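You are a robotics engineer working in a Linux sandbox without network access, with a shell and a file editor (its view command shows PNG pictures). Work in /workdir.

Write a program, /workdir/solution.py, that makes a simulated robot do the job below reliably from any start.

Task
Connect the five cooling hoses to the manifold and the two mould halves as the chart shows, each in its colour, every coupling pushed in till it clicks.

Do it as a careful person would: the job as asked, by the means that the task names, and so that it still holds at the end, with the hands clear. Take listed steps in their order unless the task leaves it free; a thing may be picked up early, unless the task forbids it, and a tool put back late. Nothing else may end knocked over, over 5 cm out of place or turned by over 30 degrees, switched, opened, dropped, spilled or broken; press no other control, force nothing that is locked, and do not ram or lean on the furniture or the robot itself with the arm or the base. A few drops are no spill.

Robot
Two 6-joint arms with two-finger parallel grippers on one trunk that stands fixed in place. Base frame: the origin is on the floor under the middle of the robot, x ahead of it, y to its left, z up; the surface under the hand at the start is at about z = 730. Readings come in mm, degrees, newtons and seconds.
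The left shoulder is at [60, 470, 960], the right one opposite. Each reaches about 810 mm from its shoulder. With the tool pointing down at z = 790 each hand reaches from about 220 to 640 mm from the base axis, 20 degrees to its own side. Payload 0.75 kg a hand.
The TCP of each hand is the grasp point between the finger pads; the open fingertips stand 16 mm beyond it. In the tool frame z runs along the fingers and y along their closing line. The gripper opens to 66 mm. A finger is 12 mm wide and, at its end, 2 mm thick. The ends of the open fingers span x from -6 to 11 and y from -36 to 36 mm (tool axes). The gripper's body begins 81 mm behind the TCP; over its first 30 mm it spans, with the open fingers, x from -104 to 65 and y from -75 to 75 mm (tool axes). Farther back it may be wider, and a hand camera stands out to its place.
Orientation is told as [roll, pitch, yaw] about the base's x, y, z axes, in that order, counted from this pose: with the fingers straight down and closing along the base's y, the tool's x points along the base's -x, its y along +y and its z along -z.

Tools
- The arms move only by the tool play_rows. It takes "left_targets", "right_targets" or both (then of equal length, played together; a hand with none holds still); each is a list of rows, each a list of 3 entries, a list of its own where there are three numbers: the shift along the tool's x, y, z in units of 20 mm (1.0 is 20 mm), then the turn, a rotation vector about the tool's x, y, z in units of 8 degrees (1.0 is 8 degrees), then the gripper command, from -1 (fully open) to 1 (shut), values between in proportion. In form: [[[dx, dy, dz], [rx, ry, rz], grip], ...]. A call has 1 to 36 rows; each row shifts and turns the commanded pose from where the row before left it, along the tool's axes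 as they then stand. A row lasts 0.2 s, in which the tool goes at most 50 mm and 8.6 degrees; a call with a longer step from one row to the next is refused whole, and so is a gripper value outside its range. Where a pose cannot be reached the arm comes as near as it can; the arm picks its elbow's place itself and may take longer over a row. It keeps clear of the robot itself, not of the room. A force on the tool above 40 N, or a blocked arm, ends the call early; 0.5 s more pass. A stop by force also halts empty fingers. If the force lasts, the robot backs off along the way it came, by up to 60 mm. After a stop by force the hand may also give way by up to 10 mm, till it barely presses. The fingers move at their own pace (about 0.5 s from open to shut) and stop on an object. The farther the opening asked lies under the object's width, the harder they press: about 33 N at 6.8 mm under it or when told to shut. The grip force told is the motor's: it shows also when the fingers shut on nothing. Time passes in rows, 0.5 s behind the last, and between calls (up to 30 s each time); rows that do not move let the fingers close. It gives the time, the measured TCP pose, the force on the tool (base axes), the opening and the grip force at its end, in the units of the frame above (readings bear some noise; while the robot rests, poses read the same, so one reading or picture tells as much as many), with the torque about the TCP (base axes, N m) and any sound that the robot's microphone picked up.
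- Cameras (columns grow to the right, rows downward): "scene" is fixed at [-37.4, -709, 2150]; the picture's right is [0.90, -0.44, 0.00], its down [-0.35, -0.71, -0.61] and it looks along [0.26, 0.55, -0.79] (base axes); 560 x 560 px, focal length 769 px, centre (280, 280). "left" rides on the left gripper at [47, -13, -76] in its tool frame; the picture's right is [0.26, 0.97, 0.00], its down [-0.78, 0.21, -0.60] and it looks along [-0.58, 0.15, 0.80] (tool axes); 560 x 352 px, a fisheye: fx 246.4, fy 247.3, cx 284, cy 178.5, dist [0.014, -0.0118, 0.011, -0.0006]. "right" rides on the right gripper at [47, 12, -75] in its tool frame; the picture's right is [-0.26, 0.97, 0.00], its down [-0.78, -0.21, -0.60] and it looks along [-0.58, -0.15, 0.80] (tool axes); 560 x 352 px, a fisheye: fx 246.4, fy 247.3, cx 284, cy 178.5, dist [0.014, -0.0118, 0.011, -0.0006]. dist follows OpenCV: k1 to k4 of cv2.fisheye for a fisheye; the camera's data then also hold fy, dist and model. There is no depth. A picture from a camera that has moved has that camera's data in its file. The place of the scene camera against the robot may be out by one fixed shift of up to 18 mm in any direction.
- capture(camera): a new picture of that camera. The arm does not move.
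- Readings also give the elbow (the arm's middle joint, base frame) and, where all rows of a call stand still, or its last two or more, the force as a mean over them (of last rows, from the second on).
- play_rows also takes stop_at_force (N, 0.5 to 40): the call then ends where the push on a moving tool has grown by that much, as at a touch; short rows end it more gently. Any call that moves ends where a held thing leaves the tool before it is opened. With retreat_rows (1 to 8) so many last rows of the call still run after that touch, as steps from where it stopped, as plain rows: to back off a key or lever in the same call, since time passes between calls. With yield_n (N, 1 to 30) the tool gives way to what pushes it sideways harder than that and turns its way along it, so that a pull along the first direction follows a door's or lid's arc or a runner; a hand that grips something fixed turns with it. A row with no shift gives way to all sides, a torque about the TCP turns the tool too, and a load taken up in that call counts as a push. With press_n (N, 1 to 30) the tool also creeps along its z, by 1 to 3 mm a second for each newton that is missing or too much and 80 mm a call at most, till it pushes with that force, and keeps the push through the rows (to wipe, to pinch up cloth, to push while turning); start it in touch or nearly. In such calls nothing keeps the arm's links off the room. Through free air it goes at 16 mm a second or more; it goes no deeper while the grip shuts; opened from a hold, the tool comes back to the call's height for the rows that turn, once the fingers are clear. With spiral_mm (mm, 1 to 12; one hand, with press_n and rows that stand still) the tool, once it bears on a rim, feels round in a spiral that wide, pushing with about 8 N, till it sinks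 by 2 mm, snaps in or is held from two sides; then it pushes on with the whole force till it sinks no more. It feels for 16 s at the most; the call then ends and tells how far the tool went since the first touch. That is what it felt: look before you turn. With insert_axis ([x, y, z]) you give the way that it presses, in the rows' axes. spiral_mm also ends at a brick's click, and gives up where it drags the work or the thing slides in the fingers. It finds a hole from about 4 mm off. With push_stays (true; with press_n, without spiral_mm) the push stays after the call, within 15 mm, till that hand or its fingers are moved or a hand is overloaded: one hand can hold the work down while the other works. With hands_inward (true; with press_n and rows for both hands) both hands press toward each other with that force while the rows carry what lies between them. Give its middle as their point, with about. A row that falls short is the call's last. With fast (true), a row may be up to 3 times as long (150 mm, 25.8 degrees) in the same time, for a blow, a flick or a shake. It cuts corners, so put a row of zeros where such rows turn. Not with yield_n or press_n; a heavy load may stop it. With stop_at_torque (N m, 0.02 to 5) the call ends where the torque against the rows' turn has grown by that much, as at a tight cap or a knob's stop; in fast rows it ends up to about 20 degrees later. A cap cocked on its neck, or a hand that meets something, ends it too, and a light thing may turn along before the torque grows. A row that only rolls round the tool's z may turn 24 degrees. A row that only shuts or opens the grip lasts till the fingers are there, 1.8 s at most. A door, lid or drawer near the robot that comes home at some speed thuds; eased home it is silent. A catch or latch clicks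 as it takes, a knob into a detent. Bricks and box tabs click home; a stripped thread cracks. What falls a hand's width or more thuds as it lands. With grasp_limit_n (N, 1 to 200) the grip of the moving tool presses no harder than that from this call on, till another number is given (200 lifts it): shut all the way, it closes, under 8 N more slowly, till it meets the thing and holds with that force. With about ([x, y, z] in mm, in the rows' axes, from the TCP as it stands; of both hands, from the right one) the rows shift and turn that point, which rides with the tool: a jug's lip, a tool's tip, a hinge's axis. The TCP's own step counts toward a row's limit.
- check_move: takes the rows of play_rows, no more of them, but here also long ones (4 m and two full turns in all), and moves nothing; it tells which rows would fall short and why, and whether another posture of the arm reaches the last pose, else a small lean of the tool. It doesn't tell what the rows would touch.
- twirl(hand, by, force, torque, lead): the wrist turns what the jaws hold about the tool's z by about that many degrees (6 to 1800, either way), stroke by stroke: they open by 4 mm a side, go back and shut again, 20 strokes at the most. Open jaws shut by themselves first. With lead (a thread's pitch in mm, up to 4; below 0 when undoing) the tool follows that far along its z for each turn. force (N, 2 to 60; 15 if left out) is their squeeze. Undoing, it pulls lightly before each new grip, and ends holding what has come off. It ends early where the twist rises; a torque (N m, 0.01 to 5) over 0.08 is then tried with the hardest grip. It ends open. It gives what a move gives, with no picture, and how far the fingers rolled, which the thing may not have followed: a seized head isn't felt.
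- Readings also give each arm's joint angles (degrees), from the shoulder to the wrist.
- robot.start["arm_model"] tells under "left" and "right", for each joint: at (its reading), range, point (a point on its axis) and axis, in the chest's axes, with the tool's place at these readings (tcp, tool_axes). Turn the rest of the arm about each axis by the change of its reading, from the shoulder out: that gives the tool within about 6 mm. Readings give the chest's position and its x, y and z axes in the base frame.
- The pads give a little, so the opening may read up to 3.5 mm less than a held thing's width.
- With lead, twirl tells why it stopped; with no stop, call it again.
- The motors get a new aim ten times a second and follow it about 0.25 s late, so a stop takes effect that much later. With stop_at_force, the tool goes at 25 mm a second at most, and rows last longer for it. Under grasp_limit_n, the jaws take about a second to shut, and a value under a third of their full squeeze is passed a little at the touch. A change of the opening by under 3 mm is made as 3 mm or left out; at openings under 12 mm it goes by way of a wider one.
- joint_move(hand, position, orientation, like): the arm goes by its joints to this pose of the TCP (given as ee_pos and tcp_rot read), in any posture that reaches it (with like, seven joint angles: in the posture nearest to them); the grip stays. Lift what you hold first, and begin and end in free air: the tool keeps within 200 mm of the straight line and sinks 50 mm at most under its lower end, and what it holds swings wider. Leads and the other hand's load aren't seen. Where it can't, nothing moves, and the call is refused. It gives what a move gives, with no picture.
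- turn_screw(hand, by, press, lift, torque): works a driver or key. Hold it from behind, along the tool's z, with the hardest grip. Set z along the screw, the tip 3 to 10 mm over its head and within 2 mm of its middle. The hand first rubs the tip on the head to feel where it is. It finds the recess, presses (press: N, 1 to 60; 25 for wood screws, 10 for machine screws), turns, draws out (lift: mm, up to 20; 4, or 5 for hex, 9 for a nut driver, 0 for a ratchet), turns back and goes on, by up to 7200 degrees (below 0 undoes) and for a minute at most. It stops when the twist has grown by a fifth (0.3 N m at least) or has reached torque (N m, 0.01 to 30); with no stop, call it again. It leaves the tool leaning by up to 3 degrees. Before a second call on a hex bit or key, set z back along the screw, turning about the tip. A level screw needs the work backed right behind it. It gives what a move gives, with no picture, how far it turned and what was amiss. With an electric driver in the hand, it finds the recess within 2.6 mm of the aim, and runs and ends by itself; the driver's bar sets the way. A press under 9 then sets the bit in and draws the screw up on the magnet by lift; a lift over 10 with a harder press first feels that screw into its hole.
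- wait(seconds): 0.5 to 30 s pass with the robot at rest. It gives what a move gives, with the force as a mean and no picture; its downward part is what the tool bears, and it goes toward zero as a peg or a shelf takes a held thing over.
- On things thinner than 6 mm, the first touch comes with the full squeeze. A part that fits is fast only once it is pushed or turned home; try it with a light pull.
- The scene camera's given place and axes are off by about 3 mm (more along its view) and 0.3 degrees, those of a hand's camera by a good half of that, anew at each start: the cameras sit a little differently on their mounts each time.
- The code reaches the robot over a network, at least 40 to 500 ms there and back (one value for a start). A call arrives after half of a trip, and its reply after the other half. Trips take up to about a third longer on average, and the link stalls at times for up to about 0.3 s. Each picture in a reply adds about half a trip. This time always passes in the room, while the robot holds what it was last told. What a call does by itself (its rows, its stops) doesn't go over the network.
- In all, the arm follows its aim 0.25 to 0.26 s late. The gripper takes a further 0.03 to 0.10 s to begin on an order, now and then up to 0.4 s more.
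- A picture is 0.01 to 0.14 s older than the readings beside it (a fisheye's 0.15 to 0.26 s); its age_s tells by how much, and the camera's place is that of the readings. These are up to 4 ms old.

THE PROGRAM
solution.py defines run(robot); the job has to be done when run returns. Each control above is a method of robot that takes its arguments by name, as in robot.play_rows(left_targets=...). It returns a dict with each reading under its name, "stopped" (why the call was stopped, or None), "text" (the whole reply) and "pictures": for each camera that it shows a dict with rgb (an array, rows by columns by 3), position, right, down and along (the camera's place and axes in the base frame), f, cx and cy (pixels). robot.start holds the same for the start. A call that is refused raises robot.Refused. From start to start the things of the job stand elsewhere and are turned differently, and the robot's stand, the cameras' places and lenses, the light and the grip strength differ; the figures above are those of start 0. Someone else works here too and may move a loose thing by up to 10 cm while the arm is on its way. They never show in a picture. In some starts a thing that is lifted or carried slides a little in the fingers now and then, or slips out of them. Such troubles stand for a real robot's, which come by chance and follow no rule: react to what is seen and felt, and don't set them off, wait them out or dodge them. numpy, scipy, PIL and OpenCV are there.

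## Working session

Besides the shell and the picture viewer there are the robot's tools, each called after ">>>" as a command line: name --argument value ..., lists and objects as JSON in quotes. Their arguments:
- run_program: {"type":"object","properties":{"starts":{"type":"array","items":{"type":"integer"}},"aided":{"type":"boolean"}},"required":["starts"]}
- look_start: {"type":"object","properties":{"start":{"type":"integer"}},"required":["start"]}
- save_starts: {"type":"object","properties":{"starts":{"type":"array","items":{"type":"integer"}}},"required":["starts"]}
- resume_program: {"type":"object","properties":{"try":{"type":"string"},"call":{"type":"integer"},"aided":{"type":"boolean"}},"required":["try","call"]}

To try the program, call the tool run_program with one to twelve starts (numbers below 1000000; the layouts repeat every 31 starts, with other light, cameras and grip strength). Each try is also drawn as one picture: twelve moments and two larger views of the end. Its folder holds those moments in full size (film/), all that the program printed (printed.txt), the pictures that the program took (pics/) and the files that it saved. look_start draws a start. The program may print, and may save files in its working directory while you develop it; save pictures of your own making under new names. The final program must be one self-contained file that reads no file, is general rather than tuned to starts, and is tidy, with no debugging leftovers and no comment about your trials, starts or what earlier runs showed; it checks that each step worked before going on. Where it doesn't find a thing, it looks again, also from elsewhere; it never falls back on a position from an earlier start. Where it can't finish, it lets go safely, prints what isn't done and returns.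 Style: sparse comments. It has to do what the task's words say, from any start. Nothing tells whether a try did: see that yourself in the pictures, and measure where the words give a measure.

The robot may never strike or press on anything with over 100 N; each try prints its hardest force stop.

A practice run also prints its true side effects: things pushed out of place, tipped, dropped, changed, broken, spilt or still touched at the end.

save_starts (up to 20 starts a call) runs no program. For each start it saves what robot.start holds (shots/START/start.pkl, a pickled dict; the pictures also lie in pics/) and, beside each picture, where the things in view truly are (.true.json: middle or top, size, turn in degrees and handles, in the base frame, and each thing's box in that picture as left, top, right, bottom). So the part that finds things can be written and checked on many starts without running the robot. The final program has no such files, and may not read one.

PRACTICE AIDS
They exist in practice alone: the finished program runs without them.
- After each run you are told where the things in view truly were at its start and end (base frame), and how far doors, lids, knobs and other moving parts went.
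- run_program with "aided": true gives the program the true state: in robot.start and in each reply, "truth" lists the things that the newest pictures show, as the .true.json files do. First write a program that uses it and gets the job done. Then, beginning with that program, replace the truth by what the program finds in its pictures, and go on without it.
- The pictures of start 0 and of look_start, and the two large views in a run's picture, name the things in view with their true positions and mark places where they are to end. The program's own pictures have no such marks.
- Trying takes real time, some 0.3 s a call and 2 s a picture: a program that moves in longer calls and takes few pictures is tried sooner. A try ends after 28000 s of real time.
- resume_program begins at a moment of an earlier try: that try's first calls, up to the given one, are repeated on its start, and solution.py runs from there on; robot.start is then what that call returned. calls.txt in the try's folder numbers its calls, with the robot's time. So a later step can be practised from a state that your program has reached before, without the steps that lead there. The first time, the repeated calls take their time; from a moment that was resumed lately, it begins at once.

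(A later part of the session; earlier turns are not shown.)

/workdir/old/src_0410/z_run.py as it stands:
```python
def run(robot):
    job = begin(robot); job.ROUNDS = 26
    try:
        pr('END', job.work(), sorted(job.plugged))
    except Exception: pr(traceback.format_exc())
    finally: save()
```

```bash
cd /workdir; cat src/a_geo.py src/b_view.py
```

```text
"""Connects the five cooling hoses of the cup mould as its chart shows.

Lengths are in mm. Unless told otherwise, places are in the mould's frame: the origin is on the
table under socket A, x runs into the sockets, y to the left along their row and z up.
"""
from collections import Counter
from contextlib import suppress
from dataclasses import dataclass, replace
from functools import lru_cache
from itertools import combinations, islice, product

import cv2
import numpy as np
from scipy import ndimage as ndi
from scipy.spatial import cKDTree
from scipy.spatial.transform import Rotation

SIDES = ('left', 'right')
AHEAD, LEFT, UP = np.eye(3)
TOOL_DOWN = np.diag([-1., 1., -1.])
JOINTS = [0, 1, 3, 4, 5, 6]
TABLE_HEIGHT = 730.

CHART = (('blue', 'A', '1'), ('red', 'B', '3'), ('blue', '2', 'C'), ('red', '4', 'F'), ('yellow', 'D', 'E'))
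COLOUR_AT = {socket: colour for colour, *sockets in CHART for socket in sockets}
COLOURS = ('red', 'blue', 'yellow')
BRASS = COLOURS.index('yellow')
HOSE_LENGTH = {'red': 420., 'blue': 420., 'yellow': 250.}
HOSE_RADIUS = 4.
SLEEVE_RADIUS = 8.
HALF_COUPLING = 24.
SEATED = 12.
LATCH_DEPTH = 14.

SOCKET_HEIGHT = 46.
RING_RADIUS = 10.
MOUTH = np.array([-1., 0., -.4])
SOCKETS = {name: np.array([0., -along, SOCKET_HEIGHT])
           for name, along in zip('AB1234CDEF', (0, 44, 146, 190, 234, 278, 368, 412, 456, 500))}
SOCKET_PAINT = ['grey'] * 2 + ['blue'] * 2 + ['red'] * 2 + ['grey'] * 4
BLOCKS = (('grey', (1, -87, 0), (106, 43, 86)), ('blue', (1, -212, 0), (60, -113, 86)),
          ('red', (1, -311, 0), (60, -212, 86)), ('grey', (1, -530, 0), (106, -338, 86)),
          ('grey', (35, -500, 86), (100, -368, 122)))
KEEP_OUT = (((-300, -1000, 0), (300, -685, 55)), ((135, -700, 0), (300, 100, 400)))
ROBOT_STAND = (-500, -1000, 0), (175, 1000, 838)
TABLE_EDGE = -263.
TABLE_TOP = (-255, -660), (0, 165)
LAY_DOWN = (-225, -600), (-60, 110)
TRAVEL_HEIGHT = 175.
CARRY_HEIGHT = 85.

# Poses of the left and the right hand: x, y, z, yaw, pitch, roll.
PARKED = {'left': np.array([-220, 110, 215, 0, 0, 0.]), 'right': np.array([-220, -800, 215, 0, 0, 0.])}
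SURVEY_STOPS = np.array([[(-237, -125, 185, -20, 10, 10), (-238, -470, 185, 32, 27, 0)],
                         [(-96, -20, 185, -5, -25, -15), (-236, -378, 185, 0, 27, 5)],
                         [(-60, -105, 185, -10, 0, -18), (-95, -475, 185, -5, -25, 20)],
                         [(-238, -190, 185, -20, 20, 0), (-104, -570, 185, 20, -26, 0)]], float)
CHECK_STOPS = [(side, sockets, np.array([-5, y, 135, 0, 0, 0.]))
               for side, sockets, y in (('left', 'AB1', -60), ('left', '1234', -200), ('right', 'CDEF', -445))]

# Sections of a finger: tool z, half width along x, inner and outer face beyond the half opening.
FINGER = np.array([(20, 6, 0, 2), (0, 13, 1, 7), (-20, 19, 2, 15), (-35, 24, 3, 21),
                   (-50, 27, 4, 24), (-62, 22, 4, 24), (-77, 21, 4, 24)], float)
FINGER_TIP = FINGER[0, 0]
HELD_POINT = np.array([0., 0., 14.])


# ---------------------------------------------------------------- geometry

def norm(v):
    return np.linalg.norm(v, axis=-1)


def unit(v):
    return v / (norm(v)[..., None] + 1e-12)


def cross(a, b):
    return np.stack([a[..., 1] * b[..., 2] - a[..., 2] * b[..., 1],
                     a[..., 2] * b[..., 0] - a[..., 0] * b[..., 2],
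                     a[..., 0] * b[..., 1] - a[..., 1] * b[..., 0]], -1)


def rot(w):
    return cv2.Rodrigues(np.asarray(w, float))[0]


def rotvec(R):
    return Rotation.from_matrix(R).as_rotvec()


def heading(yaw, rise=0.):
    yaw, rise = np.broadcast_arrays(np.radians(yaw), np.radians(rise))
    return np.stack([np.cos(yaw) * np.cos(rise), np.sin(yaw) * np.cos(rise), np.sin(rise)], -1)


def yaw_of(v):
    return np.degrees(np.arctan2(v[..., 1], v[..., 0]))


def rise_of(v):
    return np.degrees(np.arcsin(np.clip(unit(v)[..., 2], -1, 1)))


def wrap(degrees):
    return (degrees + 180) % 360 - 180


def ramp(v, low, high):
    return np.clip((v - low) / (high - low), 0, 1)


def box_distance(points, low, high):
    outside = np.maximum(np.subtract(low, points), points - np.asarray(high))
    return norm(np.maximum(outside, 0)) + np.minimum(outside.max(-1), 0)


def block_distance(points):
    return np.min([box_distance(points, low, high) for _, low, high in BLOCKS], 0)


def finger_points(opening, sections=FINGER):
    """Outline points in the tool frame, by finger and section."""
    return np.array([[[(x, side * (opening / 2 + y), z) for x in np.linspace(-half, half, 5) for y in (inner, outer)]
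                      for z, half, inner, outer in sections] for side in (-1, 1)])


def tool_frame(pose):
    """The TCP's place and axes for a pose: x, y, z of the held point, then yaw, pitch and roll."""
    yaw, pitch, roll = np.radians(pose[3:])
    R = rot(UP * yaw) @ rot(AHEAD * roll) @ rot(-LEFT * pitch) @ TOOL_DOWN
    return pose[:3] - R @ HELD_POINT, R


def pose_of(p, R):
    yaw, roll, nod = Rotation.from_matrix(R @ TOOL_DOWN).as_euler('ZXY', degrees=True)
    return np.r_[p + R @ HELD_POINT, yaw, -nod, roll]


def moved(pose, shift):
    return pose + np.r_[shift, 0, 0, 0]


class Chain:
    """Kinematics of one arm in the base frame, from the robot's own description."""

    def __init__(self, model, chest):
        self.at = np.radians(np.array(model['at'])[JOINTS])
        self.limits = np.radians(np.array(model['range'])[JOINTS].T + [[1], [-1]])
        self.points = np.array(model['point'])[JOINTS] + chest
        self.axes = unit(np.array(model['axis'])[JOINTS])
        self.p = np.array(model['tcp']) + chest
        self.R = Rotation.from_matrix(np.array(model['tool_axes']).T).as_matrix()
        self.shoulder, elbow, wrist = self.points[[1, 2, 4]]
        links, forward = np.array([elbow - self.shoulder, wrist - elbow]), cross(self.axes[1], UP)
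        lifts = np.arctan2(links[:, 2], links @ forward)
        self.links = norm(links)
        self.wrist = (wrist - self.p) @ self.R
        self.arm_at = np.array([np.radians(yaw_of(forward)) * self.axes[0, 2], -lifts[0], lifts[0] - lifts[1]])
        basis = np.array([self.axes[3], self.axes[4], cross(self.axes[3], self.axes[4])]).T
        self.basis = Rotation.from_matrix(basis).as_matrix()
        self.wrist_at = np.arctan2(-self.axes[5] @ self.basis[:, 2], self.axes[5] @ self.basis[:, 0])

    def frames(self, q):
        R, t, axes, points = np.eye(3), np.zeros(3), [], []
        for a, c, turn in zip(self.axes, self.points, q - self.at):
            axes.append(R @ a)
            points.append(R @ c + t)
            Ri = rot(a * turn)
            t = t + R @ (c - Ri @ c)
            R = R @ Ri
        return R @ self.p + t, R @ self.R, np.array(axes), np.array(points)

    def fk(self, q):
        return self.frames(q)[:2]

    def _arm_angles(self, d):
        upper, fore = self.links
        reach = np.clip(norm(d), 100, upper + fore - 3)
        lift = np.arctan2(d[2], np.hypot(*d[:2])) + np.arccos((upper ** 2 + reach ** 2 - fore ** 2) / (2 * upper * reach))
        bend = np.arccos((reach ** 2 - upper ** 2 - fore ** 2) / (2 * upper * fore))
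        return np.array([np.arctan2(d[1], d[0]) * self.axes[0, 2], -lift, bend])

    def spare_reach(self, p, R):
        return sum(self.links) - norm(p + R @ self.wrist - self.shoulder)

    def ik(self, p, R, like=None):
        """Joints for a pose, or as near as the arm reaches, with the wrist nearest to like."""
        turns = self._arm_angles(p + R @ self.wrist - self.shoulder) - self.arm_at
        upper = rot(self.axes[0] * turns[0]) @ rot(self.axes[1] * (turns[1] + turns[2]))
        M = self.basis.T @ upper.T @ R @ self.R.T @ self.basis @ rot(LEFT * self.wrist_at)
        wrist = np.array([np.arctan2(M[1, 0], -M[2, 0]), np.arccos(np.clip(M[0, 0], -1, 1)), np.arctan2(M[0, 1], M[0, 2])])
        both = self.at[3:] + [wrist, wrist * [1, -1, 1] + [np.pi, 0, np.pi]] - LEFT * self.wrist_at
        near = np.zeros(3) if like is None else like[3:]
        both = near + (both - near + np.pi) % (2 * np.pi) - np.pi
        return np.r_[self.at[:3] + turns, both[np.abs(both - near)[:, 0].argmin()]]

    def well_within_limits(self, q):
        return np.minimum(q - self.limits[0], self.limits[1] - q).min() > np.radians(4)


# ---------------------------------------------------------------- pictures

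class View:
    """A hand camera's picture, its colour maps and where it was taken."""

    def __init__(self, data, tool, opening):
        self.f = np.array([data['f'], data.get('fy', data['f'])], float)
        self.c = np.array([data['cx'], data['cy']], float)
        self.k = data['dist']
        axes = Rotation.from_matrix(np.array([data['right'], data['down'], data['along']]).T).as_matrix()
        self.mount = (data['position'] - tool[0]) @ tool[1], tool[1].T @ axes
        self.p, self.R = self.mount
        height, width = data['rgb'].shape[:2]
        self.grid = np.dstack(np.meshgrid(np.arange(width), np.arange(height)))
        self.free = self._free_of_fingers(opening)
        self._colour_maps(data['rgb'])

    def _bend(self, t):
        t2, k = t * t, self.k
        return 1 + t2 * (k[0] + t2 * (k[1] + t2 * (k[2] + t2 * k[3])))

    def pixels(self, Q):
        r = np.hypot(Q[..., 0], Q[..., 1]) + 1e-9
        t = np.minimum(np.arctan2(r, Q[..., 2]), 1.6)
        return Q[..., :2] * (t * self._bend(t) / r)[..., None] * self.f + self.c

    def project(self, points):
        return self.pixels((points - self.p) @ self.R)

    def rays(self, uv):
        x = (uv - self.c) / self.f
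        t = r = norm(x) + 1e-9
        for _ in range(3):
            t = r / self._bend(t)
        return np.concatenate([x * (np.sin(t) / r)[..., None], np.cos(t)[..., None]], -1) @ self.R.T

    def on_level(self, uv, height):
        d = self.rays(uv)
        return self.p + d * ((height - self.p[2]) / np.minimum(d[..., 2:], -1e-3))

    def _free_of_fingers(self, opening):
        hidden = (norm((self.grid - self.c) / self.f) > 1.09).astype(np.uint8)
        for finger in np.round(self.project(finger_points(opening))).astype(np.int32):
            for a, b in zip(finger, finger[1:]):
                cv2.fillConvexPoly(hidden, cv2.convexHull(np.vstack([a, b])), 1)
        return cv2.dilate(hidden, cv2.getStructuringElement(cv2.MORPH_ELLIPSE, (11, 11))) == 0

    def _colour_maps(self, rgb):
        """How red, blue and yellow each pixel is, with the greys balanced. Brass counts as yellow."""
        image = cv2.GaussianBlur(rgb.astype(np.float32), (0, 0), .6)
        some = image[::3, ::3][self.free[::3, ::3]]
        grey = some[(some.max(1) < 245) & (some.min(1) > 50) & (some.min(1) > .72 * some.max(1))]
        if len(grey) > 200:
            image *= 1 / np.median(grey / grey.mean(1, keepdims=True), 0)
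        r, g, b = cv2.split(image)
        self.light = np.maximum(np.maximum(r, g), b)
        scale = self.light + 25
        hue = (g - b) / np.maximum(r - b, 8)
        warm = ramp((r - b) / scale, .1, .42) * ramp(hue, 1.7, 1.3)
        golden = ramp(hue, .25, .5)
        blue = ramp((b - r) / scale, .12, .42) * ramp((b - g) / scale, 0, .1)
        maps = np.dstack([warm * (1 - golden), blue, warm * golden])
        filled = cv2.morphologyEx(maps, cv2.MORPH_CLOSE, cv2.getStructuringElement(cv2.MORPH_ELLIPSE, (9, 9)))
        self.maps = np.where(rgb.max(2, keepdims=True) > 245, filled, maps)
        self.gold = (np.minimum(r, g) - b) / scale

    def mind_blocks(self):
        """Notes how far off the blocks are at each pixel, and how well each colour can be told there."""
        steps = 1 / (self.rays(self.grid[::2, ::2]) + 1e-9)
        depth, painted = np.full(steps.shape[:2], 2000.), np.zeros(steps.shape)
        for paint, low, high in BLOCKS:
            a, b = (low - self.p) * steps, (high - self.p) * steps
            near, far = np.minimum(a, b).max(-1), np.maximum(a, b).min(-1)
            hit = (0 < near) & (near < np.minimum(far, depth))
            depth[hit], painted[hit] = near[hit], [paint == colour for colour in COLOURS]
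        size = self.light.shape[::-1]
        self.depth = cv2.resize(cv2.erode(depth, np.ones((3, 3))).astype(np.float32), size)
        painted = cv2.resize(cv2.dilate(painted, np.ones((7, 7))).astype(np.float32), size)
        self.plain = 1 - painted
        return self

    def rings(self):
        """Brass rings in the picture: middle, long diameter and the paint around them."""
        contours, tree = cv2.findContours((self.gold > .2).astype(np.uint8), cv2.RETR_CCOMP, cv2.CHAIN_APPROX_NONE)
        ellipses = [fitted_ellipse(c) for c in contours]
        found = []
        for ellipse, (_, _, _, parent) in zip(ellipses, tree[0] if contours else ()):
            if ellipse is None or (parent >= 0 and ellipses[parent] is not None):
                continue
            middle, axes = ellipse
            if parent >= 0:
                axes = axes * 1.9
            turns = heading(np.arange(0, 360, 30))[:, :2] @ axes
            inside, rim = sample(self.light, middle[None])[0], sample(self.light, middle + .75 * turns)
            if inside > .75 * np.percentile(rim, 70) or np.mean(sample(self.gold, middle + .75 * turns) > .12) < .7:
                continue
            red, blue = np.mean(sample(self.maps, middle + 1.45 * turns) > .5, 0)[:2]
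            paint = 'grey' if max(red, blue) < .4 else 'red' if red > blue else 'blue'
            found.append((middle, 2 * norm(axes).max(), paint))
        return found


def fitted_ellipse(contour):
    if len(contour) < 20:
        return None
    middle, (short, long), turn = cv2.fitEllipse(contour)
    if short < 3 or short < .35 * long or abs(cv2.contourArea(contour) / (np.pi * short * long / 4) - 1) > .06:
        return None
    return np.array(middle), heading([turn, turn + 90])[:, :2] * [[short / 2 + .4], [long / 2 + .4]]


def sample(image, uv):
    """Bilinear values of an image at pixels; zero outside it."""
    flat = uv.reshape(-1, 2).astype(np.float32)
    padded = np.pad(flat, ((0, -len(flat) % 256), (0, 0))).reshape(-1, 256, 2)
    values = cv2.remap(image, padded, None, cv2.INTER_LINEAR)
    return values.reshape(-1, *image.shape[2:])[:len(flat)].reshape(uv.shape[:-1] + image.shape[2:])
```

```bash
cd /workdir; cat src/c_cal.py src/d_arm.py
```

```text
# ---------------------------------------------------------------- where the arms truly are

class Calibration:
    """Kalman filter on the socket rings for the mould's place and each arm's errors.

    An arm has lasting joint offsets, offsets that fade as its posture changes, and a camera mount.
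    """
    LASTING = np.radians([1, 1, 1, 2.5, 2.5, 4])
    FADING = np.radians([.2, .3, .3, .4, .4, .5])
    MOUNT = np.r_[np.radians([.15] * 3), [1.2] * 3]
    RINGS = np.array(list(SOCKETS.values()))

    def __init__(self, chains):
        self.chains = chains
        self.x = np.zeros(40)
        self.x[2] = TABLE_HEIGHT
        self.P = np.diag(np.r_[60, 60, 4, np.radians(4), np.tile(np.r_[self.LASTING, self.FADING, self.MOUNT], 2)] ** 2)
        self.found = False
        self.seen_at = {side: chains[side].at for side in SIDES}
        self.sightings = dict.fromkeys(SIDES, 0)

    @staticmethod
    def part(side, which):
        first = 4 + 18 * SIDES.index(side) + 6 * which
        return np.arange(first, first + 6)

    def kept(self, side, q):
        return np.exp(-np.abs(q - self.seen_at[side]).max() / np.radians(20))

    def offsets(self, side, q, x=None):
        x = self.x if x is None else x
        return x[self.part(side, 0)] + x[self.part(side, 1)] * self.kept(side, q)

    def to_base(self, p, R):
        turn = rot(UP * self.x[3])
        return p @ turn.T + self.x[:3], turn @ R

    def tool(self, side, q, x=None):
        x = self.x if x is None else x
        p, R = self.chains[side].fk(q + self.offsets(side, q, x))
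        turn = rot(UP * x[3])
        return (p - x[:3]) @ turn, turn.T @ R

    def place(self, view, side, q, x=None):
        x = self.x if x is None else x
        p, R = view.tool = self.tool(side, q, x)
        mount = x[self.part(side, 2)]
        view.p, view.R = p + R @ (view.mount[0] + mount[3:]), R @ rot(mount[:3]) @ view.mount[1]
        return view

    def observe(self, view, side, q, taken):
        """Learns from the rings of the empty sockets in a picture and places it. Gives the sockets seen."""
        fading, keep = self.part(side, 1), .9 * self.kept(side, q)
        self.x[fading] *= keep
        self.P[fading] *= keep
        self.P[:, fading] *= keep
        self.P[fading, fading] += (1 - keep ** 2) * self.FADING ** 2
        self.seen_at[side] = q
        rings, pairs = view.rings(), {}
        if self.found or self._first_guess(self.place(view, side, q), rings):
            x = self.x
            for _ in range(4):
                pixels, H = self._linearise(view, side, q, x)
                pixels = pixels + H @ (self.x - x)
                pairs = self._match(view, rings, pixels, H, taken)
                if not pairs:
                    break
                H = H[list(pairs)].reshape(-1, len(x))
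                gain = self.P @ H.T @ np.linalg.inv(H @ self.P @ H.T + np.eye(len(H)) * .7 ** 2)
                x = self.x + gain @ np.ravel([rings[i][0] - pixels[j] for j, i in pairs.items()])
            if pairs:
                self.x, self.P = x, self.P - gain @ H @ self.P
                self.P = (self.P + self.P.T) / 2
                self.found = True
                self.sightings[side] += len(pairs) > 1
        self.place(view, side, q)
        return [list(SOCKETS)[j] for j in pairs]

    def _first_guess(self, view, rings):
        """Places the mould roughly by two rings on the same half of the manifold."""
        for a, b in combinations(rings, 2):
            if a[2] == b[2] != 'grey':
                p, q = view.on_level(np.array([a[0], b[0]]), SOCKET_HEIGHT)
                if abs(abs(p[1] - q[1]) - 44) < 14 and abs(p[0] - q[0]) < 20:
                    self.x[:2] += ((p + q) / 2 - self.RINGS[SOCKET_PAINT.index(a[2])] + 22 * LEFT)[:2]
                    return True
        return False

    def _linearise(self, view, side, q, x):
        H = np.zeros((len(self.RINGS), 2, len(x)))
        pixels = self.place(view, side, q, x).project(self.RINGS)
        for i in np.r_[0:4, self.part(side, 0), self.part(side, 2)]:
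            H[..., i] = (self.place(view, side, q, x + 1e-4 * np.eye(len(x))[i]).project(self.RINGS) - pixels) / 1e-4
        H[..., self.part(side, 1)] = H[..., self.part(side, 0)]
        self.place(view, side, q, x)
        return pixels, H

    def _match(self, view, rings, pixels, H, taken):
        """The jointly most likely pairing of sockets with rings, if it is clearly the best."""
        size = 2 * RING_RADIUS * view.f[0] / norm(self.RINGS - view.p)
        allowed = [(j, i) for j, socket in enumerate(SOCKETS) for i, ring in enumerate(rings)
                   if socket not in taken and ring[2] == SOCKET_PAINT[j] and .75 < ring[1] / size[j] < 1.45]
        H = H.reshape(-1, len(self.x))
        options = {}
        for seed in allowed:
            mean, cov = pixels.ravel().copy(), H @ self.P @ H.T + np.eye(len(H)) * .8 ** 2
            pairs, gain, left = {}, 0., [seed]
            while left:
                misses = [rings[i][0] - mean[2 * j:2 * j + 2] for j, i in left]
                spreads = [cov[2 * j:2 * j + 2, 2 * j:2 * j + 2] for j, _ in left]
                costs = [miss @ np.linalg.solve(S, miss) for miss, S in zip(misses, spreads)]
                n = int(np.argmin(costs))
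                if costs[n] > 20:
                    break
                j, pairs[left[n][0]] = left[n]
                gain += 11 - costs[n] / 2 - np.log(np.linalg.det(spreads[n])) / 2
                K = cov[:, 2 * j:2 * j + 2] @ np.linalg.inv(spreads[n])
                mean, cov = mean + K @ misses[n], cov - K @ cov[2 * j:2 * j + 2]
                left = [(j, i) for j, i in allowed if j not in pairs and i not in pairs.values()]
            options[frozenset(pairs.items())] = gain
        ranked = sorted(options, key=options.get, reverse=True)
        if not ranked or options[ranked[0]] < 5:
            return {}
        rivals = [options[other] for other in ranked[1:] if not other & ranked[0]]
        return {} if rivals and rivals[0] > options[ranked[0]] - 4 else dict(ranked[0])


# ---------------------------------------------------------------- moving the arms

class Setback(Exception):
    """A step did not work and has to be planned anew."""


class Arm:
    """One arm. Its aim leads the joints by their friction, their sag and any wanted push."""
    FRICTION = np.radians([.22, .52, .28, .06, .04, .08])
    STIFFNESS = np.array([100, 250, 230, 40, 130, 35.])
    MOST_LEAD = np.radians(6.6)

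    def __init__(self, side, calibration, reply):
        self.side, self.calibration, self.chain = side, calibration, calibration.chains[side]
        self.grip, self.laden = -1., False
        self.camera, self.farther = None, 0.
        self.read(reply)
        self.aim, self.sag, self.lean = self.q, np.zeros(6), np.zeros(6)

    def read(self, reply):
        axes = Rotation.from_euler('xyz', reply[self.side + '_tcp_rot'], degrees=True).as_matrix() @ TOOL_DOWN
        self.told = np.array(reply[self.side + '_ee_pos'], float), axes
        coarse = np.radians(np.array(reply[self.side + '_joint angles'])[JOINTS])
        fine = self.chain.ik(*self.told, coarse)
        self.q = fine if np.abs(fine - coarse).max() < .005 else coarse
        self.opening = reply[self.side + '_gripper_width']
        self.force = np.array(reply[self.side + '_contact_force'])

    def pose(self):
        return pose_of(*self.calibration.tool(self.side, self.q))

    def joints(self, pose, like=None):
        """The joint readings at which the tool truly has this pose."""
        p, R = self.calibration.to_base(*tool_frame(pose))
        q = self.chain.ik(p, R, like)
        return q - self.calibration.offsets(self.side, q)

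    def spare_reach(self, pose):
        return self.chain.spare_reach(*self.calibration.to_base(*tool_frame(pose)))

    def path(self, poses, start=None, q=None, pace=18):
        """Joints along straight lines through the poses."""
        q = self.q if q is None else q
        if start is None:
            start = self.pose()
            start[3] = poses[0][3] + wrap(start[3] - poses[0][3])
        path = []
        for a, b in zip([start, *poses], poses):
            for t in np.linspace(0, 1, int(max(norm(b[:3] - a[:3]) / pace, np.abs(b - a)[3:].max() / 5)) + 2)[1:]:
                q = self.joints(a + t * (b - a), q)
                path.append(q)
        return path

    def give(self, force, q):
        """How far the joints yield to a force with which the held point pushes."""
        p, R, axes, points = self.chain.frames(q)
        return cross(axes, p + R @ HELD_POINT - points) @ force / 1000 / self.STIFFNESS

    def hardest_push(self, q):
        """The push toward the sockets beyond which the arm would count as blocked."""
        return self.MOST_LEAD / np.abs(self.give(AHEAD, q)).max()

    def rows(self, path, force):
        rows, last, give = [], self.q, self.give(force, self.q)
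        for q in path:
            goal = np.clip(q, *self.chain.limits)
            going = np.abs(goal - last) > np.radians(.04)
            self.lean = np.where(going, np.sign(goal - last), self.lean)
            last = np.where(going, goal, last)
            rows += self._rows_to(goal + self.sag + self.lean * self.FRICTION + give)
        return rows

    def _rows_to(self, aim):
        (a, A), (b, B) = self.chain.fk(self.aim), self.chain.fk(aim)
        turn = np.degrees(rotvec(A.T @ B))
        if norm(b - a) > 42 or norm(turn) > 8 or np.abs(aim - self.aim).max() > np.radians(12):
            return self._rows_to((self.aim + aim) / 2) + self._rows_to(aim)
        self.aim = aim
        return [[((b - a) @ A / 20).tolist(), (turn / 8).tolist(), self.grip]]

    def still(self, count):
        return [[[0, 0, 0], [0, 0, 0], self.grip]] * count

    def learn_sag(self):
        self.sag = np.clip(self.aim - self.q - self.lean * self.FRICTION, -.15, .15)


class Rig:
    """The robot with both arms and their cameras."""

    def __init__(self, robot):
        self.robot = robot
        chest = np.array(robot.start['chest position'])
        self.calibration = Calibration({side: Chain(robot.start['arm_model'][side], chest) for side in SIDES})
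        self.arms = [Arm(side, self.calibration, robot.start) for side in SIDES]
        self.clicked = False
        self.plugged = set()

    def other(self, arm):
        return self.arms[arm is self.arms[0]]

    def _listen(self, reply):
        self.clicked |= any(sound in str(reply.get('heard')) for sound in ('snap', 'click'))

    def _send(self, rows):
        length = max(map(len, rows.values()))
        rows = {arm.side + '_targets': own + arm.still(length - len(own)) for arm, own in rows.items()}
        for first in range(0, length, 36):
            try:
                reply = self.robot.play_rows(**{name: own[first:first + 36] for name, own in rows.items()})
                stopped = reply['stopped']
            except self.robot.Refused as refusal:
                reply, stopped = self.robot.wait(seconds=.5), str(refusal)
            self._listen(reply)
            for arm in self.arms:
                arm.read(reply)
                if stopped and arm.side + '_targets' in rows:
                    arm.aim = arm.q
            if stopped:
                raise Setback(stopped)

    def play(self, paths, force=np.zeros(3), free=True, rest=1):
        """Plays paths of joints for one arm or both; free says that nothing is being touched."""
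        self._send({arm: arm.rows(path, force) + arm.still(rest) for arm, path in paths.items()})
        for arm in paths if free else ():
            arm.learn_sag()

    def move(self, arm, *poses, pace=18, **how):
        self.play({arm: arm.path(poses, pace=pace)}, **how)

    def swing(self, poses):
        """Takes hands to poses by the joints' shortest way, high over the table."""
        self.play({arm: list(np.linspace(arm.q, arm.joints(pose), 3)[1:]) for arm, pose in poses.items()}, rest=2)

    def settle(self, arm, pose, within=1., tries=3):
        for _ in range(tries):
            if norm(arm.pose()[:3] - pose[:3]) < within:
                return
            self.move(arm, pose)

    def jaws(self, arm, opening):
        arm.grip = float(np.clip(1 - opening / 33, -1, 1))
        self._send({arm: arm.still(1)})

    def look(self, arm, *taken):
        reply = self.robot.capture(camera=arm.side)
        self._listen(reply)
        view = View(reply['pictures'][arm.side], arm.told, arm.opening)
        arm.camera = view.mount[0]
        view.sockets = self.calibration.observe(view, arm.side, arm.q, self.plugged | set(taken))
        return view.mind_blocks()
```

```bash
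cd /workdir; cat src/e_see.py src/y_log.py src/z_run.py
```

```text
# ---------------------------------------------------------------- couplings

@dataclass(eq=False)
class Coupling:
    colour: str
    centre: np.ndarray
    axis: np.ndarray
    match: float = 1.
    socket: str = None

    def at(self, along):
        return self.centre + np.multiply.outer(along, self.axis)

    def echoes(self, other):
        """Whether this is only another coupling, taken to be at a wrong depth."""
        gap = self.centre - other.centre
        return norm(gap) < 13 or norm(gap) < 32 and gap[2] > 7

    def is_near(self, other, distance, degrees):
        return norm(self.centre - other.centre) < distance and self.axis @ other.axis > np.cos(np.radians(degrees))


def seated_in(socket):
    return Coupling(COLOUR_AT[socket], SOCKETS[socket] - SEATED * AHEAD, AHEAD, socket=socket)


class CouplingFit:
    """Fits the outline of a coupling to the pixels around a guess, in one picture or several."""
    # Tip, sleeve, collar, ferrule and hose: their ends along the axis, their radius and whether they are brass.
    PARTS = ((12, 24, 4.1, 1), (-12, 12, 7.8, 0), (-16, -12, 6.4, 1), (-24, -16, 5, 1), (-60, -24, 4, 0))
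    POWERS = (1, 2, 1, 1, 1)

    def __init__(self, views, guess, margin=10., blur=1., between_fingers=False):
        self.guess, self.bloom = guess, 0.
        own = COLOURS.index(guess.colour)
        rows = [np.zeros((0, 10))]
        for view in views:
            distance = norm(guess.centre - view.p)
            pixel = distance / view.f[0]
            stride = max(1, int(blur / pixel))
            ends = view.project(guess.at([-32 - margin, 26 + margin]))
            low = np.maximum(ends.min(0) - (9 + margin) / pixel, 0).astype(int)
            high = np.maximum(ends.max(0) + (9 + margin) / pixel, 0).astype(int)
            window = np.s_[low[1]:high[1]:stride, low[0]:high[0]:stride]
            rays, maps = view.rays(view.grid[window].reshape(-1, 2)), view.maps[window].reshape(-1, 3)
            seen, plain, free = maps[:, [own, BRASS]], view.plain[window].reshape(-1, 3), view.free[window].ravel()
            if between_fingers:
                free = np.maximum(free, ramp(seen.max(1), .7, 1))
            covered = np.delete(maps * plain, [own, BRASS], 1).max(1)
            weight = free * np.maximum(plain[:, own], seen[:, 1]) * (1 - .9 * covered)
            weight = weight * (view.depth[window].ravel() > distance - 12) * (stride * pixel) ** 2 * min(1, 260 / distance) ** 2
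            s, t, _ = self._polar(view.p, rays, guess.centre, guess.axis)
            keep = (weight > 0) & (t < 9 + margin) & (s > -32 - margin) & (s < 30 + margin)
            rows.append(np.c_[np.tile(view.p, (len(rays), 1)), rays, seen, weight, np.full(len(rays), pixel)][keep])
        rows = np.vstack(rows)
        self.origins, self.rays, self.seen = rows[:, :3], rows[:, 3:6], rows[:, 6:8]
        self.weight, self.blur = rows[:, 8], np.hypot(rows[:, 9], blur)
        self.mix = np.ones((2, 2)) if own == BRASS else np.eye(2)

    @staticmethod
    def _polar(origins, rays, centre, axis):
        """Where rays pass an axis: how far along it, how far off it, and the cosine between them."""
        offset, cosine = origins - centre, rays @ axis
        sine2 = np.maximum(1 - cosine ** 2, .02)
        along = (offset @ axis - cosine * (offset * rays).sum(-1)) / sine2
        return along, np.abs((offset * cross(rays, axis)).sum(-1)) / np.sqrt(sine2), cosine

    def _draw(self, centre, axis, blur):
        s, t, cosine = self._polar(self.origins, self.rays, centre, axis)
        t, sine = np.maximum(t - self.bloom, 0), np.sqrt(np.maximum(1 - cosine ** 2, .02))
        covers = []
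        for back, front, radius, _ in self.PARTS:
            inside = np.minimum(s - back, front - s) * sine + np.sqrt(np.maximum(radius ** 2 - t ** 2, 0)) * np.abs(cosine)
            covers.append(ramp(radius - t, -blur, blur) * ramp(inside, -blur, blur))
        covers = np.array(covers)
        clear = 1 - covers + 1e-6
        before = np.where(cosine < 0, np.cumprod(clear, 0), np.cumprod(clear[::-1], 0)[::-1]) / clear
        return covers * before, s, t

    def _misses(self, centre, axis, blur):
        drawn = self._draw(centre, axis, blur)[0].T @ self.mix[[part[3] for part in self.PARTS]]
        return ((drawn - self.seen) * np.sqrt(self.weight)[:, None]).ravel()

    def solve(self, spread, turn_spread, axes=np.eye(3)):
        """The best fit, held to the guess by spreads along the given axes and in yaw and rise."""
        guess = self.guess
        side = unit(cross(axes[:, 2], guess.axis))
        turns = np.radians([side, cross(guess.axis, side)])
        prior, steps = np.diag(2 / np.r_[spread, turn_spread] ** 2), np.array([.3, .3, .3, 1, 1])

        def placed(x):
            return guess.centre + axes @ x[:3], unit(guess.axis + x[3:] @ turns)

        x = np.zeros(5)
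        for widen in (3, 1.2, 0):
            for _ in range(8):
                misses = self._misses(*placed(x), self.blur + widen)
                J = np.array([self._misses(*placed(x + step), self.blur + widen) - misses for step in np.diag(steps)]).T / steps
                change = np.linalg.solve(J.T @ J + prior, J.T @ misses + prior @ x)
                x = x - np.clip(change, -15 * steps, 15 * steps)
                if np.abs(change / steps).max() < .4 + widen / 2:
                    break
        centre, axis = placed(x)
        return replace(guess, centre=centre, axis=axis, match=self.match(centre, axis))

    def match(self, centre, axis):
        """From 0 to 1: how well the tip, the wide sleeve, the ferrule and the hose are all there."""
        (tip, sleeve, collar, ferrule, hose), s, t = self._draw(centre, axis, self.blur)
        own, brass = self.seen.T
        beyond = (1 - tip - sleeve) * ramp(s, 25, 28) * ramp(t, 5, 3)

        def share(part, there, prior):
            part = part ** 2 * self.weight
            return (part @ there + 6 * prior) / (part.sum() + 6)

        self.shares = [share(tip, brass, .5) / .65, share(sleeve * (t > 4.5), own, .4) / .75, share(collar + ferrule, brass, .4) / .55,
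                       share(hose * (s > -36), own, .6) / .75, share(beyond, 1 - .7 * own, .8) / .95]
        return float(np.prod(np.minimum(self.shares, 1) ** self.POWERS) + .01 * np.sum(self.shares))


class SeatedFit(CouplingFit):
    """The same for a coupling in a socket, leaving out the pixels of the socket's ring."""
    POWERS = (0, 1, 1, 1, 0)

    def __init__(self, views, guess):
        super().__init__(views, guess, blur=.6)
        on_face = self.origins - self.rays * self.origins[:, :1] / self.rays[:, :1]
        self.weight = self.weight * (norm(on_face - SOCKETS[guess.socket]) > RING_RADIUS + 3)
        self.bloom = .35 * (guess.colour == 'yellow')


# ---------------------------------------------------------------- the hoses on the table

@dataclass(eq=False)
class Hose:
    """A hose's line runs from its first end to its second. Ends that are not seen are missing."""
    colour: str
    ends: list
    line: np.ndarray
    sure: bool = True

    def fine_line(self):
        return ndi.zoom(self.line, (3, 1), order=1)

    def lies_on(self, other):
        gaps, nearest = cKDTree(other.fine_line()[:, :2]).query(self.fine_line()[:, :2])
        crossing = np.abs(np.arange(len(gaps)) - gaps.argmin()) < 8
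        return gaps.min() < 6 and np.mean(self.fine_line()[crossing, 2] - other.fine_line()[nearest[crossing], 2]) > 0

    def loose_ends(self):
        return [end for end in self.ends if not end.socket]

    def sockets(self):
        return [end.socket for end in self.ends if end.socket]

    def end(self, which):
        return self.ends[which] if which < len(self.ends) else None

    def line_from(self, which):
        return self.line[::-1] if which else self.line


class Survey:
    """Several pictures fused into a grid that tells how likely each colour is at each place."""
    LOW, STEP, SHAPE = np.array([-312, -730, 4]), np.array([3, 3, 4]), (130, 315, 27)
    STRIDE = 10.

    def __init__(self, views):
        self.views = views
        self.margins = {}
        points = (np.indices(self.SHAPE).reshape(3, -1).T * self.STEP + self.LOW).astype(np.float32)
        total, weight = np.zeros((2, len(points), 3), np.float32)
        for view in views:
            local = (points - view.p.astype(np.float32)) @ view.R.astype(np.float32)
            pixels, distance = view.pixels(local), norm(local)
            sight = (sample(view.depth, pixels) > distance - 4) * np.minimum(1, 260 / distance) ** 2
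            loose = view.maps * view.plain
            known = view.free[..., None] * view.plain * (1 - .8 * np.minimum(loose.sum(2, keepdims=True) - loose, 1))
            total += sample(view.maps * known, pixels) * sight[:, None]
            weight += sample(known, pixels) * sight[:, None]
        self.grid = ((total + .08 * .3) / (weight + .08)).T.reshape(3, *self.SHAPE)
        self.grid[:, block_distance(points).reshape(self.SHAPE) < 0] = 0

    def at(self, channel, points):
        index = (points - self.LOW) / self.STEP
        index[..., 2] = index[..., 2].clip(0, self.SHAPE[2] - 1)
        return ndi.map_coordinates(self.grid[channel], np.moveaxis(index, -1, 0), order=1, cval=.3)

    def couplings(self, colour):
        """Loose couplings of a colour, the best match first."""
        own = COLOURS.index(colour)
        places = np.argwhere(self.grid[own, :, :, 1:7] > .55) * self.STEP + self.LOW + 4 * UP
        places = places[box_distance(places, *KEEP_OUT[0]) > 0]
        axes = heading(np.arange(0, 180, 15))
        sides = cross(UP, axes)

        def there(channel, s, t):
            return self.at(channel, places[:, None] + s * axes + t * sides)

        wide = np.minimum(there(own, 6, 6) + there(own, -6, 6), there(own, 6, -6) + there(own, -6, -6)) / 2
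        ending = 1 - .7 * np.minimum(there(own, 32, 0), there(own, -32, 0))
        scores = wide * ending * np.sqrt((there(BRASS, 17, 0) + .05) * (there(BRASS, -17, 0) + .05))
        best, axes = scores.max(1) * (1 - places[:, 2] / 150), axes[scores.argmax(1)]
        found = []
        self.tried = []
        for _ in range(10 if len(places) else 0):
            n = best.argmax()
            if best[n] < .12:
                break
            fits = [CouplingFit(self.views, Coupling(colour, places[n], way * axes[n]), blur=1.5).solve([8, 8, 8], [20, 12])
                    for way in (1, -1)]
            fit = max(fits, key=lambda fit: fit.match)
            self.tried.append((best[n], places[n], fit, min(f.match for f in fits)))
            best[(norm(places[:, :2] - places[n, :2]) < 12) | (fit.match > .7) & (norm(places[:, :2] - fit.centre[:2]) < 14)] = 0
            found.append(fit)
        found.sort(key=lambda fit: -fit.match)
        return [fit for n, fit in enumerate(found)
                if fit.match > .25 and fit.centre[2] < 34 and not any(fit.echoes(better) for better in found[:n])]

    def trace(self, start, others, claimed=None, share=1):
        """Follows a hose for its length from a coupling. Gives cost and line to each other coupling, and to None."""
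        own, count = COLOURS.index(start.colour), round(share * HOSE_LENGTH[start.colour] / self.STRIDE)
        turns = np.array(list(product((0, -5, 5, -12, 12, -23, 23), (0, -8, 8, -20, 20))), float)
        bending = (turns ** 2).sum(1) / 350
        places = start.at(-HALF_COUPLING)[None]
        angles, costs = np.array([[yaw_of(-start.axis), rise_of(-start.axis)]]), np.zeros(1)
        lines = places[:, None]
        best = {}
        for step in range(1, count + 3):
            parent = np.repeat(np.arange(len(places)), len(turns))
            angles = (angles[:, None] + turns).reshape(-1, 2)
            ahead = places[parent] + self.STRIDE * heading(*angles.T)
            ahead[:, 2] = np.maximum(ahead[:, 2], HOSE_RADIUS)
            moves = ahead - places[parent]
            angles[:, 1] = rise_of(moves)
            there = (self.at(own, ahead) + self.at(own, ahead - moves / 2)) / 2
            if claimed:
                there = np.minimum(there, .15 + ramp(claimed.query(ahead, distance_upper_bound=10)[0], 5, 10))
            height = np.minimum(ahead[:, 2], 40) / 300 + 3 * ramp(ahead[:, 2], 105, 125)
            costs = (costs[:, None] + bending).ravel() - 1.5 * np.log(.03 + .97 * there) + height
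            order = np.argsort(costs)[:6000]
            cells = np.round(np.c_[ahead[order] / [2.5, 2.5, 4], angles[order] / [10, 16]]).astype(np.int64)
            keep = order[np.sort(np.unique(cells @ (1000 ** np.arange(5)), return_index=True)[1])[:500]]
            places, angles, costs = ahead[keep], angles[keep], costs[keep]
            lines = np.concatenate([lines[parent[keep]], places[:, None]], 1)
            if step == count:
                best[None] = costs[0], lines[0]
            for other in others if step >= count - 2 else ():
                gap = other.at(-HALF_COUPLING) - places
                along = gap @ other.axis
                astray = norm(gap - along[:, None] * other.axis)
                excess = (step - count) * self.STRIDE + along
                total = (costs * count / step + (astray / 3) ** 2 + (along / 8) ** 2 + (excess / 7) ** 2
                         + 15 * (1 - heading(*angles.T) @ other.axis))
                if total.min() < best.get(other, [np.inf])[0]:
                    best[other] = total.min(), lines[total.argmin()]
        return best

    def strays(self, colour, known):
        """A hose that shows no coupling, if the known ones leave a stretch of its colour over."""
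        own = COLOURS.index(colour)
        claimed = cKDTree(np.vstack([hose.fine_line() for hose in known] + [self.LOW]) * [1, 1, 0])
        places = np.argwhere(self.grid[own, :, :, :18] > .8) * self.STEP + self.LOW
        places = places[(box_distance(places[:, :2], *TABLE_TOP) < -10) & (claimed.query(places * [1, 1, 0])[0] > 20)]
        if len(places) < 100:
            return []
        densest = places[cKDTree(places).query_ball_point(places, 50, return_length=True).argmax()]
        near = places[norm(places - densest) < 25]
        axis = heading(yaw_of(np.linalg.eigh(np.cov(near[:, :2].T))[1][:, 1]))
        there, back = (self.trace(Coupling(colour, near.mean(0) + HALF_COUPLING * way, way), [], share=.6)[None][1] for way in (axis, -axis))
        there, back = (half[:1 + np.argmax(np.cumsum(self.at(own, half.copy()) - .5))] for half in (there, back))
        line = np.vstack([there[::-1], back[1:]])
        if np.sum(claimed.query(line * [1, 1, 0])[0] > 10) < max(12, .6 * len(line)):
            return []
        return [Hose(colour, [], line if line[0, 0] > line[-1, 0] else line[::-1], False)]

    def hoses(self, colour, plugged, earlier):
        """The hoses of a colour: the pairing of couplings that their lines and the earlier hoses bear out best."""
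        hoses, ends, count = [], [], 0
        for _, *sockets in (link for link in CHART if link[0] == colour):
            seated = [seated_in(socket) for socket in sockets if socket in plugged]
            if len(seated) == 2:
                there, back = (self.trace(end, [], share=.5)[None][1] for end in seated)
                hoses.append(Hose(colour, seated, np.vstack([there, back[::-1]])))
            else:
                ends, count = ends + seated, count + 1
        if not count:
            return hoses
        ends += self.couplings(colour)[:2 * count + 1 - len(ends)]
        traces = {end: self.trace(end, [other for other in ends if other is not end]) for end in ends}
        before = [end for hose in earlier for end in hose.loose_ends() if end.colour == colour]
        unmoved = {end for end in ends if any(end.is_near(old, 10, 20) for old in before)}
        costs = {Hose(colour, [end], traces[end][None][1]): traces[end][None][0] + 8 for end in ends}
        for a, b in combinations(ends, 2):
            if not b.socket:
                there, back = traces[a][b], traces[b][a]
                hose = Hose(colour, [a, b], there[1] if there[0] < back[0] else back[1][::-1])
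                costs[hose] = min(there[0], back[0]) - 6 * ({a, b} <= unmoved)
        options = []
        for choice in (choice for n in range(count + 1) for choice in combinations(costs, n)):
            used = [end for hose in choice for end in hose.ends]
            if len(set(used)) == len(used):
                unused = sum(500 if end.socket else 30 * end.match + 100 * end.match ** 6 for end in ends if end not in used)
                options.append((sum(map(costs.get, choice)) + unused + 16 * (count - len(choice)), choice))
        options.sort(key=lambda option: option[0])
        self.margins[colour] = [round(o[0]) for o in options[:3]]
        hoses += options[0][1]
        for hose in options[0][1]:
            hose.sure = all(hose in choice for cost, choice in options if cost < options[0][0] + 5)
            twins = [other.fine_line() for other in hoses if other is not hose and len(other.ends) > 1]
            if len(hose.ends) < 2 and twins:
                hose.line = self.trace(hose.ends[0], [], cKDTree(twins[0]))[None][1]
        return hoses + (self.strays(colour, hoses) if len(options[0][1]) < count else [])
# ---- development only
import pickle, sys, time, traceback, copy
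np.set_printoptions(linewidth=200, suppress=True, precision=1)
LOG = []; OUT = []; STATE = {}; RESUME = None
def pr(*a):
    if not OUT: OUT.append(open('out.txt', 'w'))
    print(STATE.get('n', 0), *a, file=OUT[0], flush=True)
class Spy:
    def __init__(s, robot):
        s.r = robot; s.start = RESUME['start'] if RESUME else robot.start; s.Refused = robot.Refused
        STATE['n'] = RESUME['base'] if RESUME else 0
        LOG.append(('start', {}, s.start, dict(base=STATE['n'], cal=RESUME and RESUME['cal'])))
    def __getattr__(s, name):
        def f(**k):
            o = getattr(s.r, name)(**k); STATE['n'] += 1
            job = STATE['job']; rig = job.rig
            if 'truth' in o and name == 'capture': STATE['truth'] = o['truth']
            o2 = dict(o); o2.pop('text', None)
            if name == 'capture':
                o2['pictures'] = {c: {**d, 'rgb': cv2.imencode('.png', d['rgb'])[1]} for c, d in o['pictures'].items()}
            elif o['stopped'] or o.get('heard'): pr('   **', o['stopped'], o.get('heard'))
            STATE['reply'] = o if name != 'capture' else STATE.get('reply')
            LOG.append((name, k if name == 'capture' else {n: len(v) if isinstance(v, list) else v for n, v in k.items()}, o2,
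                        dict(tag=STATE.get('tag'), cal=copy.deepcopy({n: v for n, v in vars(rig.calibration).items() if n != 'chains'}), job=dict(plugged=copy.copy(job.plugged), vain_rounds=job.vain_rounds),
                             arms={a.side: dict(lean=a.lean, aim=a.aim, sag=a.sag, grip=a.grip, laden=a.laden, camera=a.camera, farther=a.farther) for a in rig.arms})))
            if STATE['n'] % 100 == 0: save()
            return o
        return f
def save(): pickle.dump(LOG, open('log.pkl', 'wb'))
def begin(robot):
    job = STATE['job'] = Job(Spy(robot))
    if RESUME:
        vars(job.rig.calibration).update(copy.deepcopy(RESUME['cal'])); vars(job).update(RESUME['job'] or {}); job.rig.plugged = job.plugged
        for a in job.rig.arms: vars(a).update(RESUME['arms'][a.side])
    return job
def truth_near(p):
    cal = STATE['job'].rig.calibration
    T = [((np.array(t['centre']) - cal.x[:3]) @ rot(UP * cal.x[3]), t['tilt'], t['centre']) for t in STATE.get('truth') or [] if t['name'].endswith('coupling')]
    if T:
        t = min(T, key=lambda t: norm(t[0] - p)); return 'TRUE %s tilt %s' % (t[0] - p, t[1])
    return ''
def tag(name):
    STATE['k'] = STATE.get('k', 0) + (name == 'survey'); STATE['tag'] = '%s_%d' % (name, STATE['k'])
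    return 'cpu %.0f' % time.process_time()
def show(job):
    sv = job.survey
    pr('survey', STATE['k'], sv.margins, 'cpu %.0f' % time.process_time())
    for h in job.hoses:
        if len(h.sockets()) < 2: pr('  ', h.colour, h.sure, *['%s %.0f m%.2f' % (e.socket or e.centre, yaw_of(e.axis), e.match) for e in h.ends], h.line[-1] if len(h.ends) < 2 else '')
    out = []
    for c, *ss in CHART:
        for s in ss:
            if s in job.plugged:
                f = SeatedFit(sv.views, seated_in(s)).solve([3, 3, 3], [2, 2]); out.append('%s %s %.2f' % (s, f.centre - SOCKETS[s], f.match))
    if out: pr('   seated', *out)
    g = np.moveaxis(sv.grid[..., :2].max(-1), 0, -1); k = 3
    im = np.clip(g @ np.array([[0, 0, 255], [255, 60, 0], [0, 255, 255]], np.float32), 0, 255).astype(np.uint8)
    im = cv2.resize(im[::-1, ::-1], None, fx=k, fy=k)
    px = lambda p: np.int32((np.array(sv.SHAPE[:2]) - .5 - (p[..., :2] - sv.LOW[:2]) / 3) * k)[..., ::-1]
    for h in job.hoses:
        cv2.polylines(im, [px(h.line)], False, dict(red=(180, 180, 255), blue=(255, 220, 150), yellow=(255, 255, 255))[h.colour], 2 if len(h.sockets()) == 2 else 1)
        for a in h.ends: cv2.arrowedLine(im, tuple(px(a.at(-24))), tuple(px(a.at(24))), (255, 0, 255), 2)
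    cv2.imwrite('top%02d.png' % STATE['k'], im)
def run(robot):
    job = begin(robot); job.ROUNDS = 28
    try:
        pr('END', job.work(), sorted(job.plugged))
    except Exception: pr(traceback.format_exc())
    finally: save()
```

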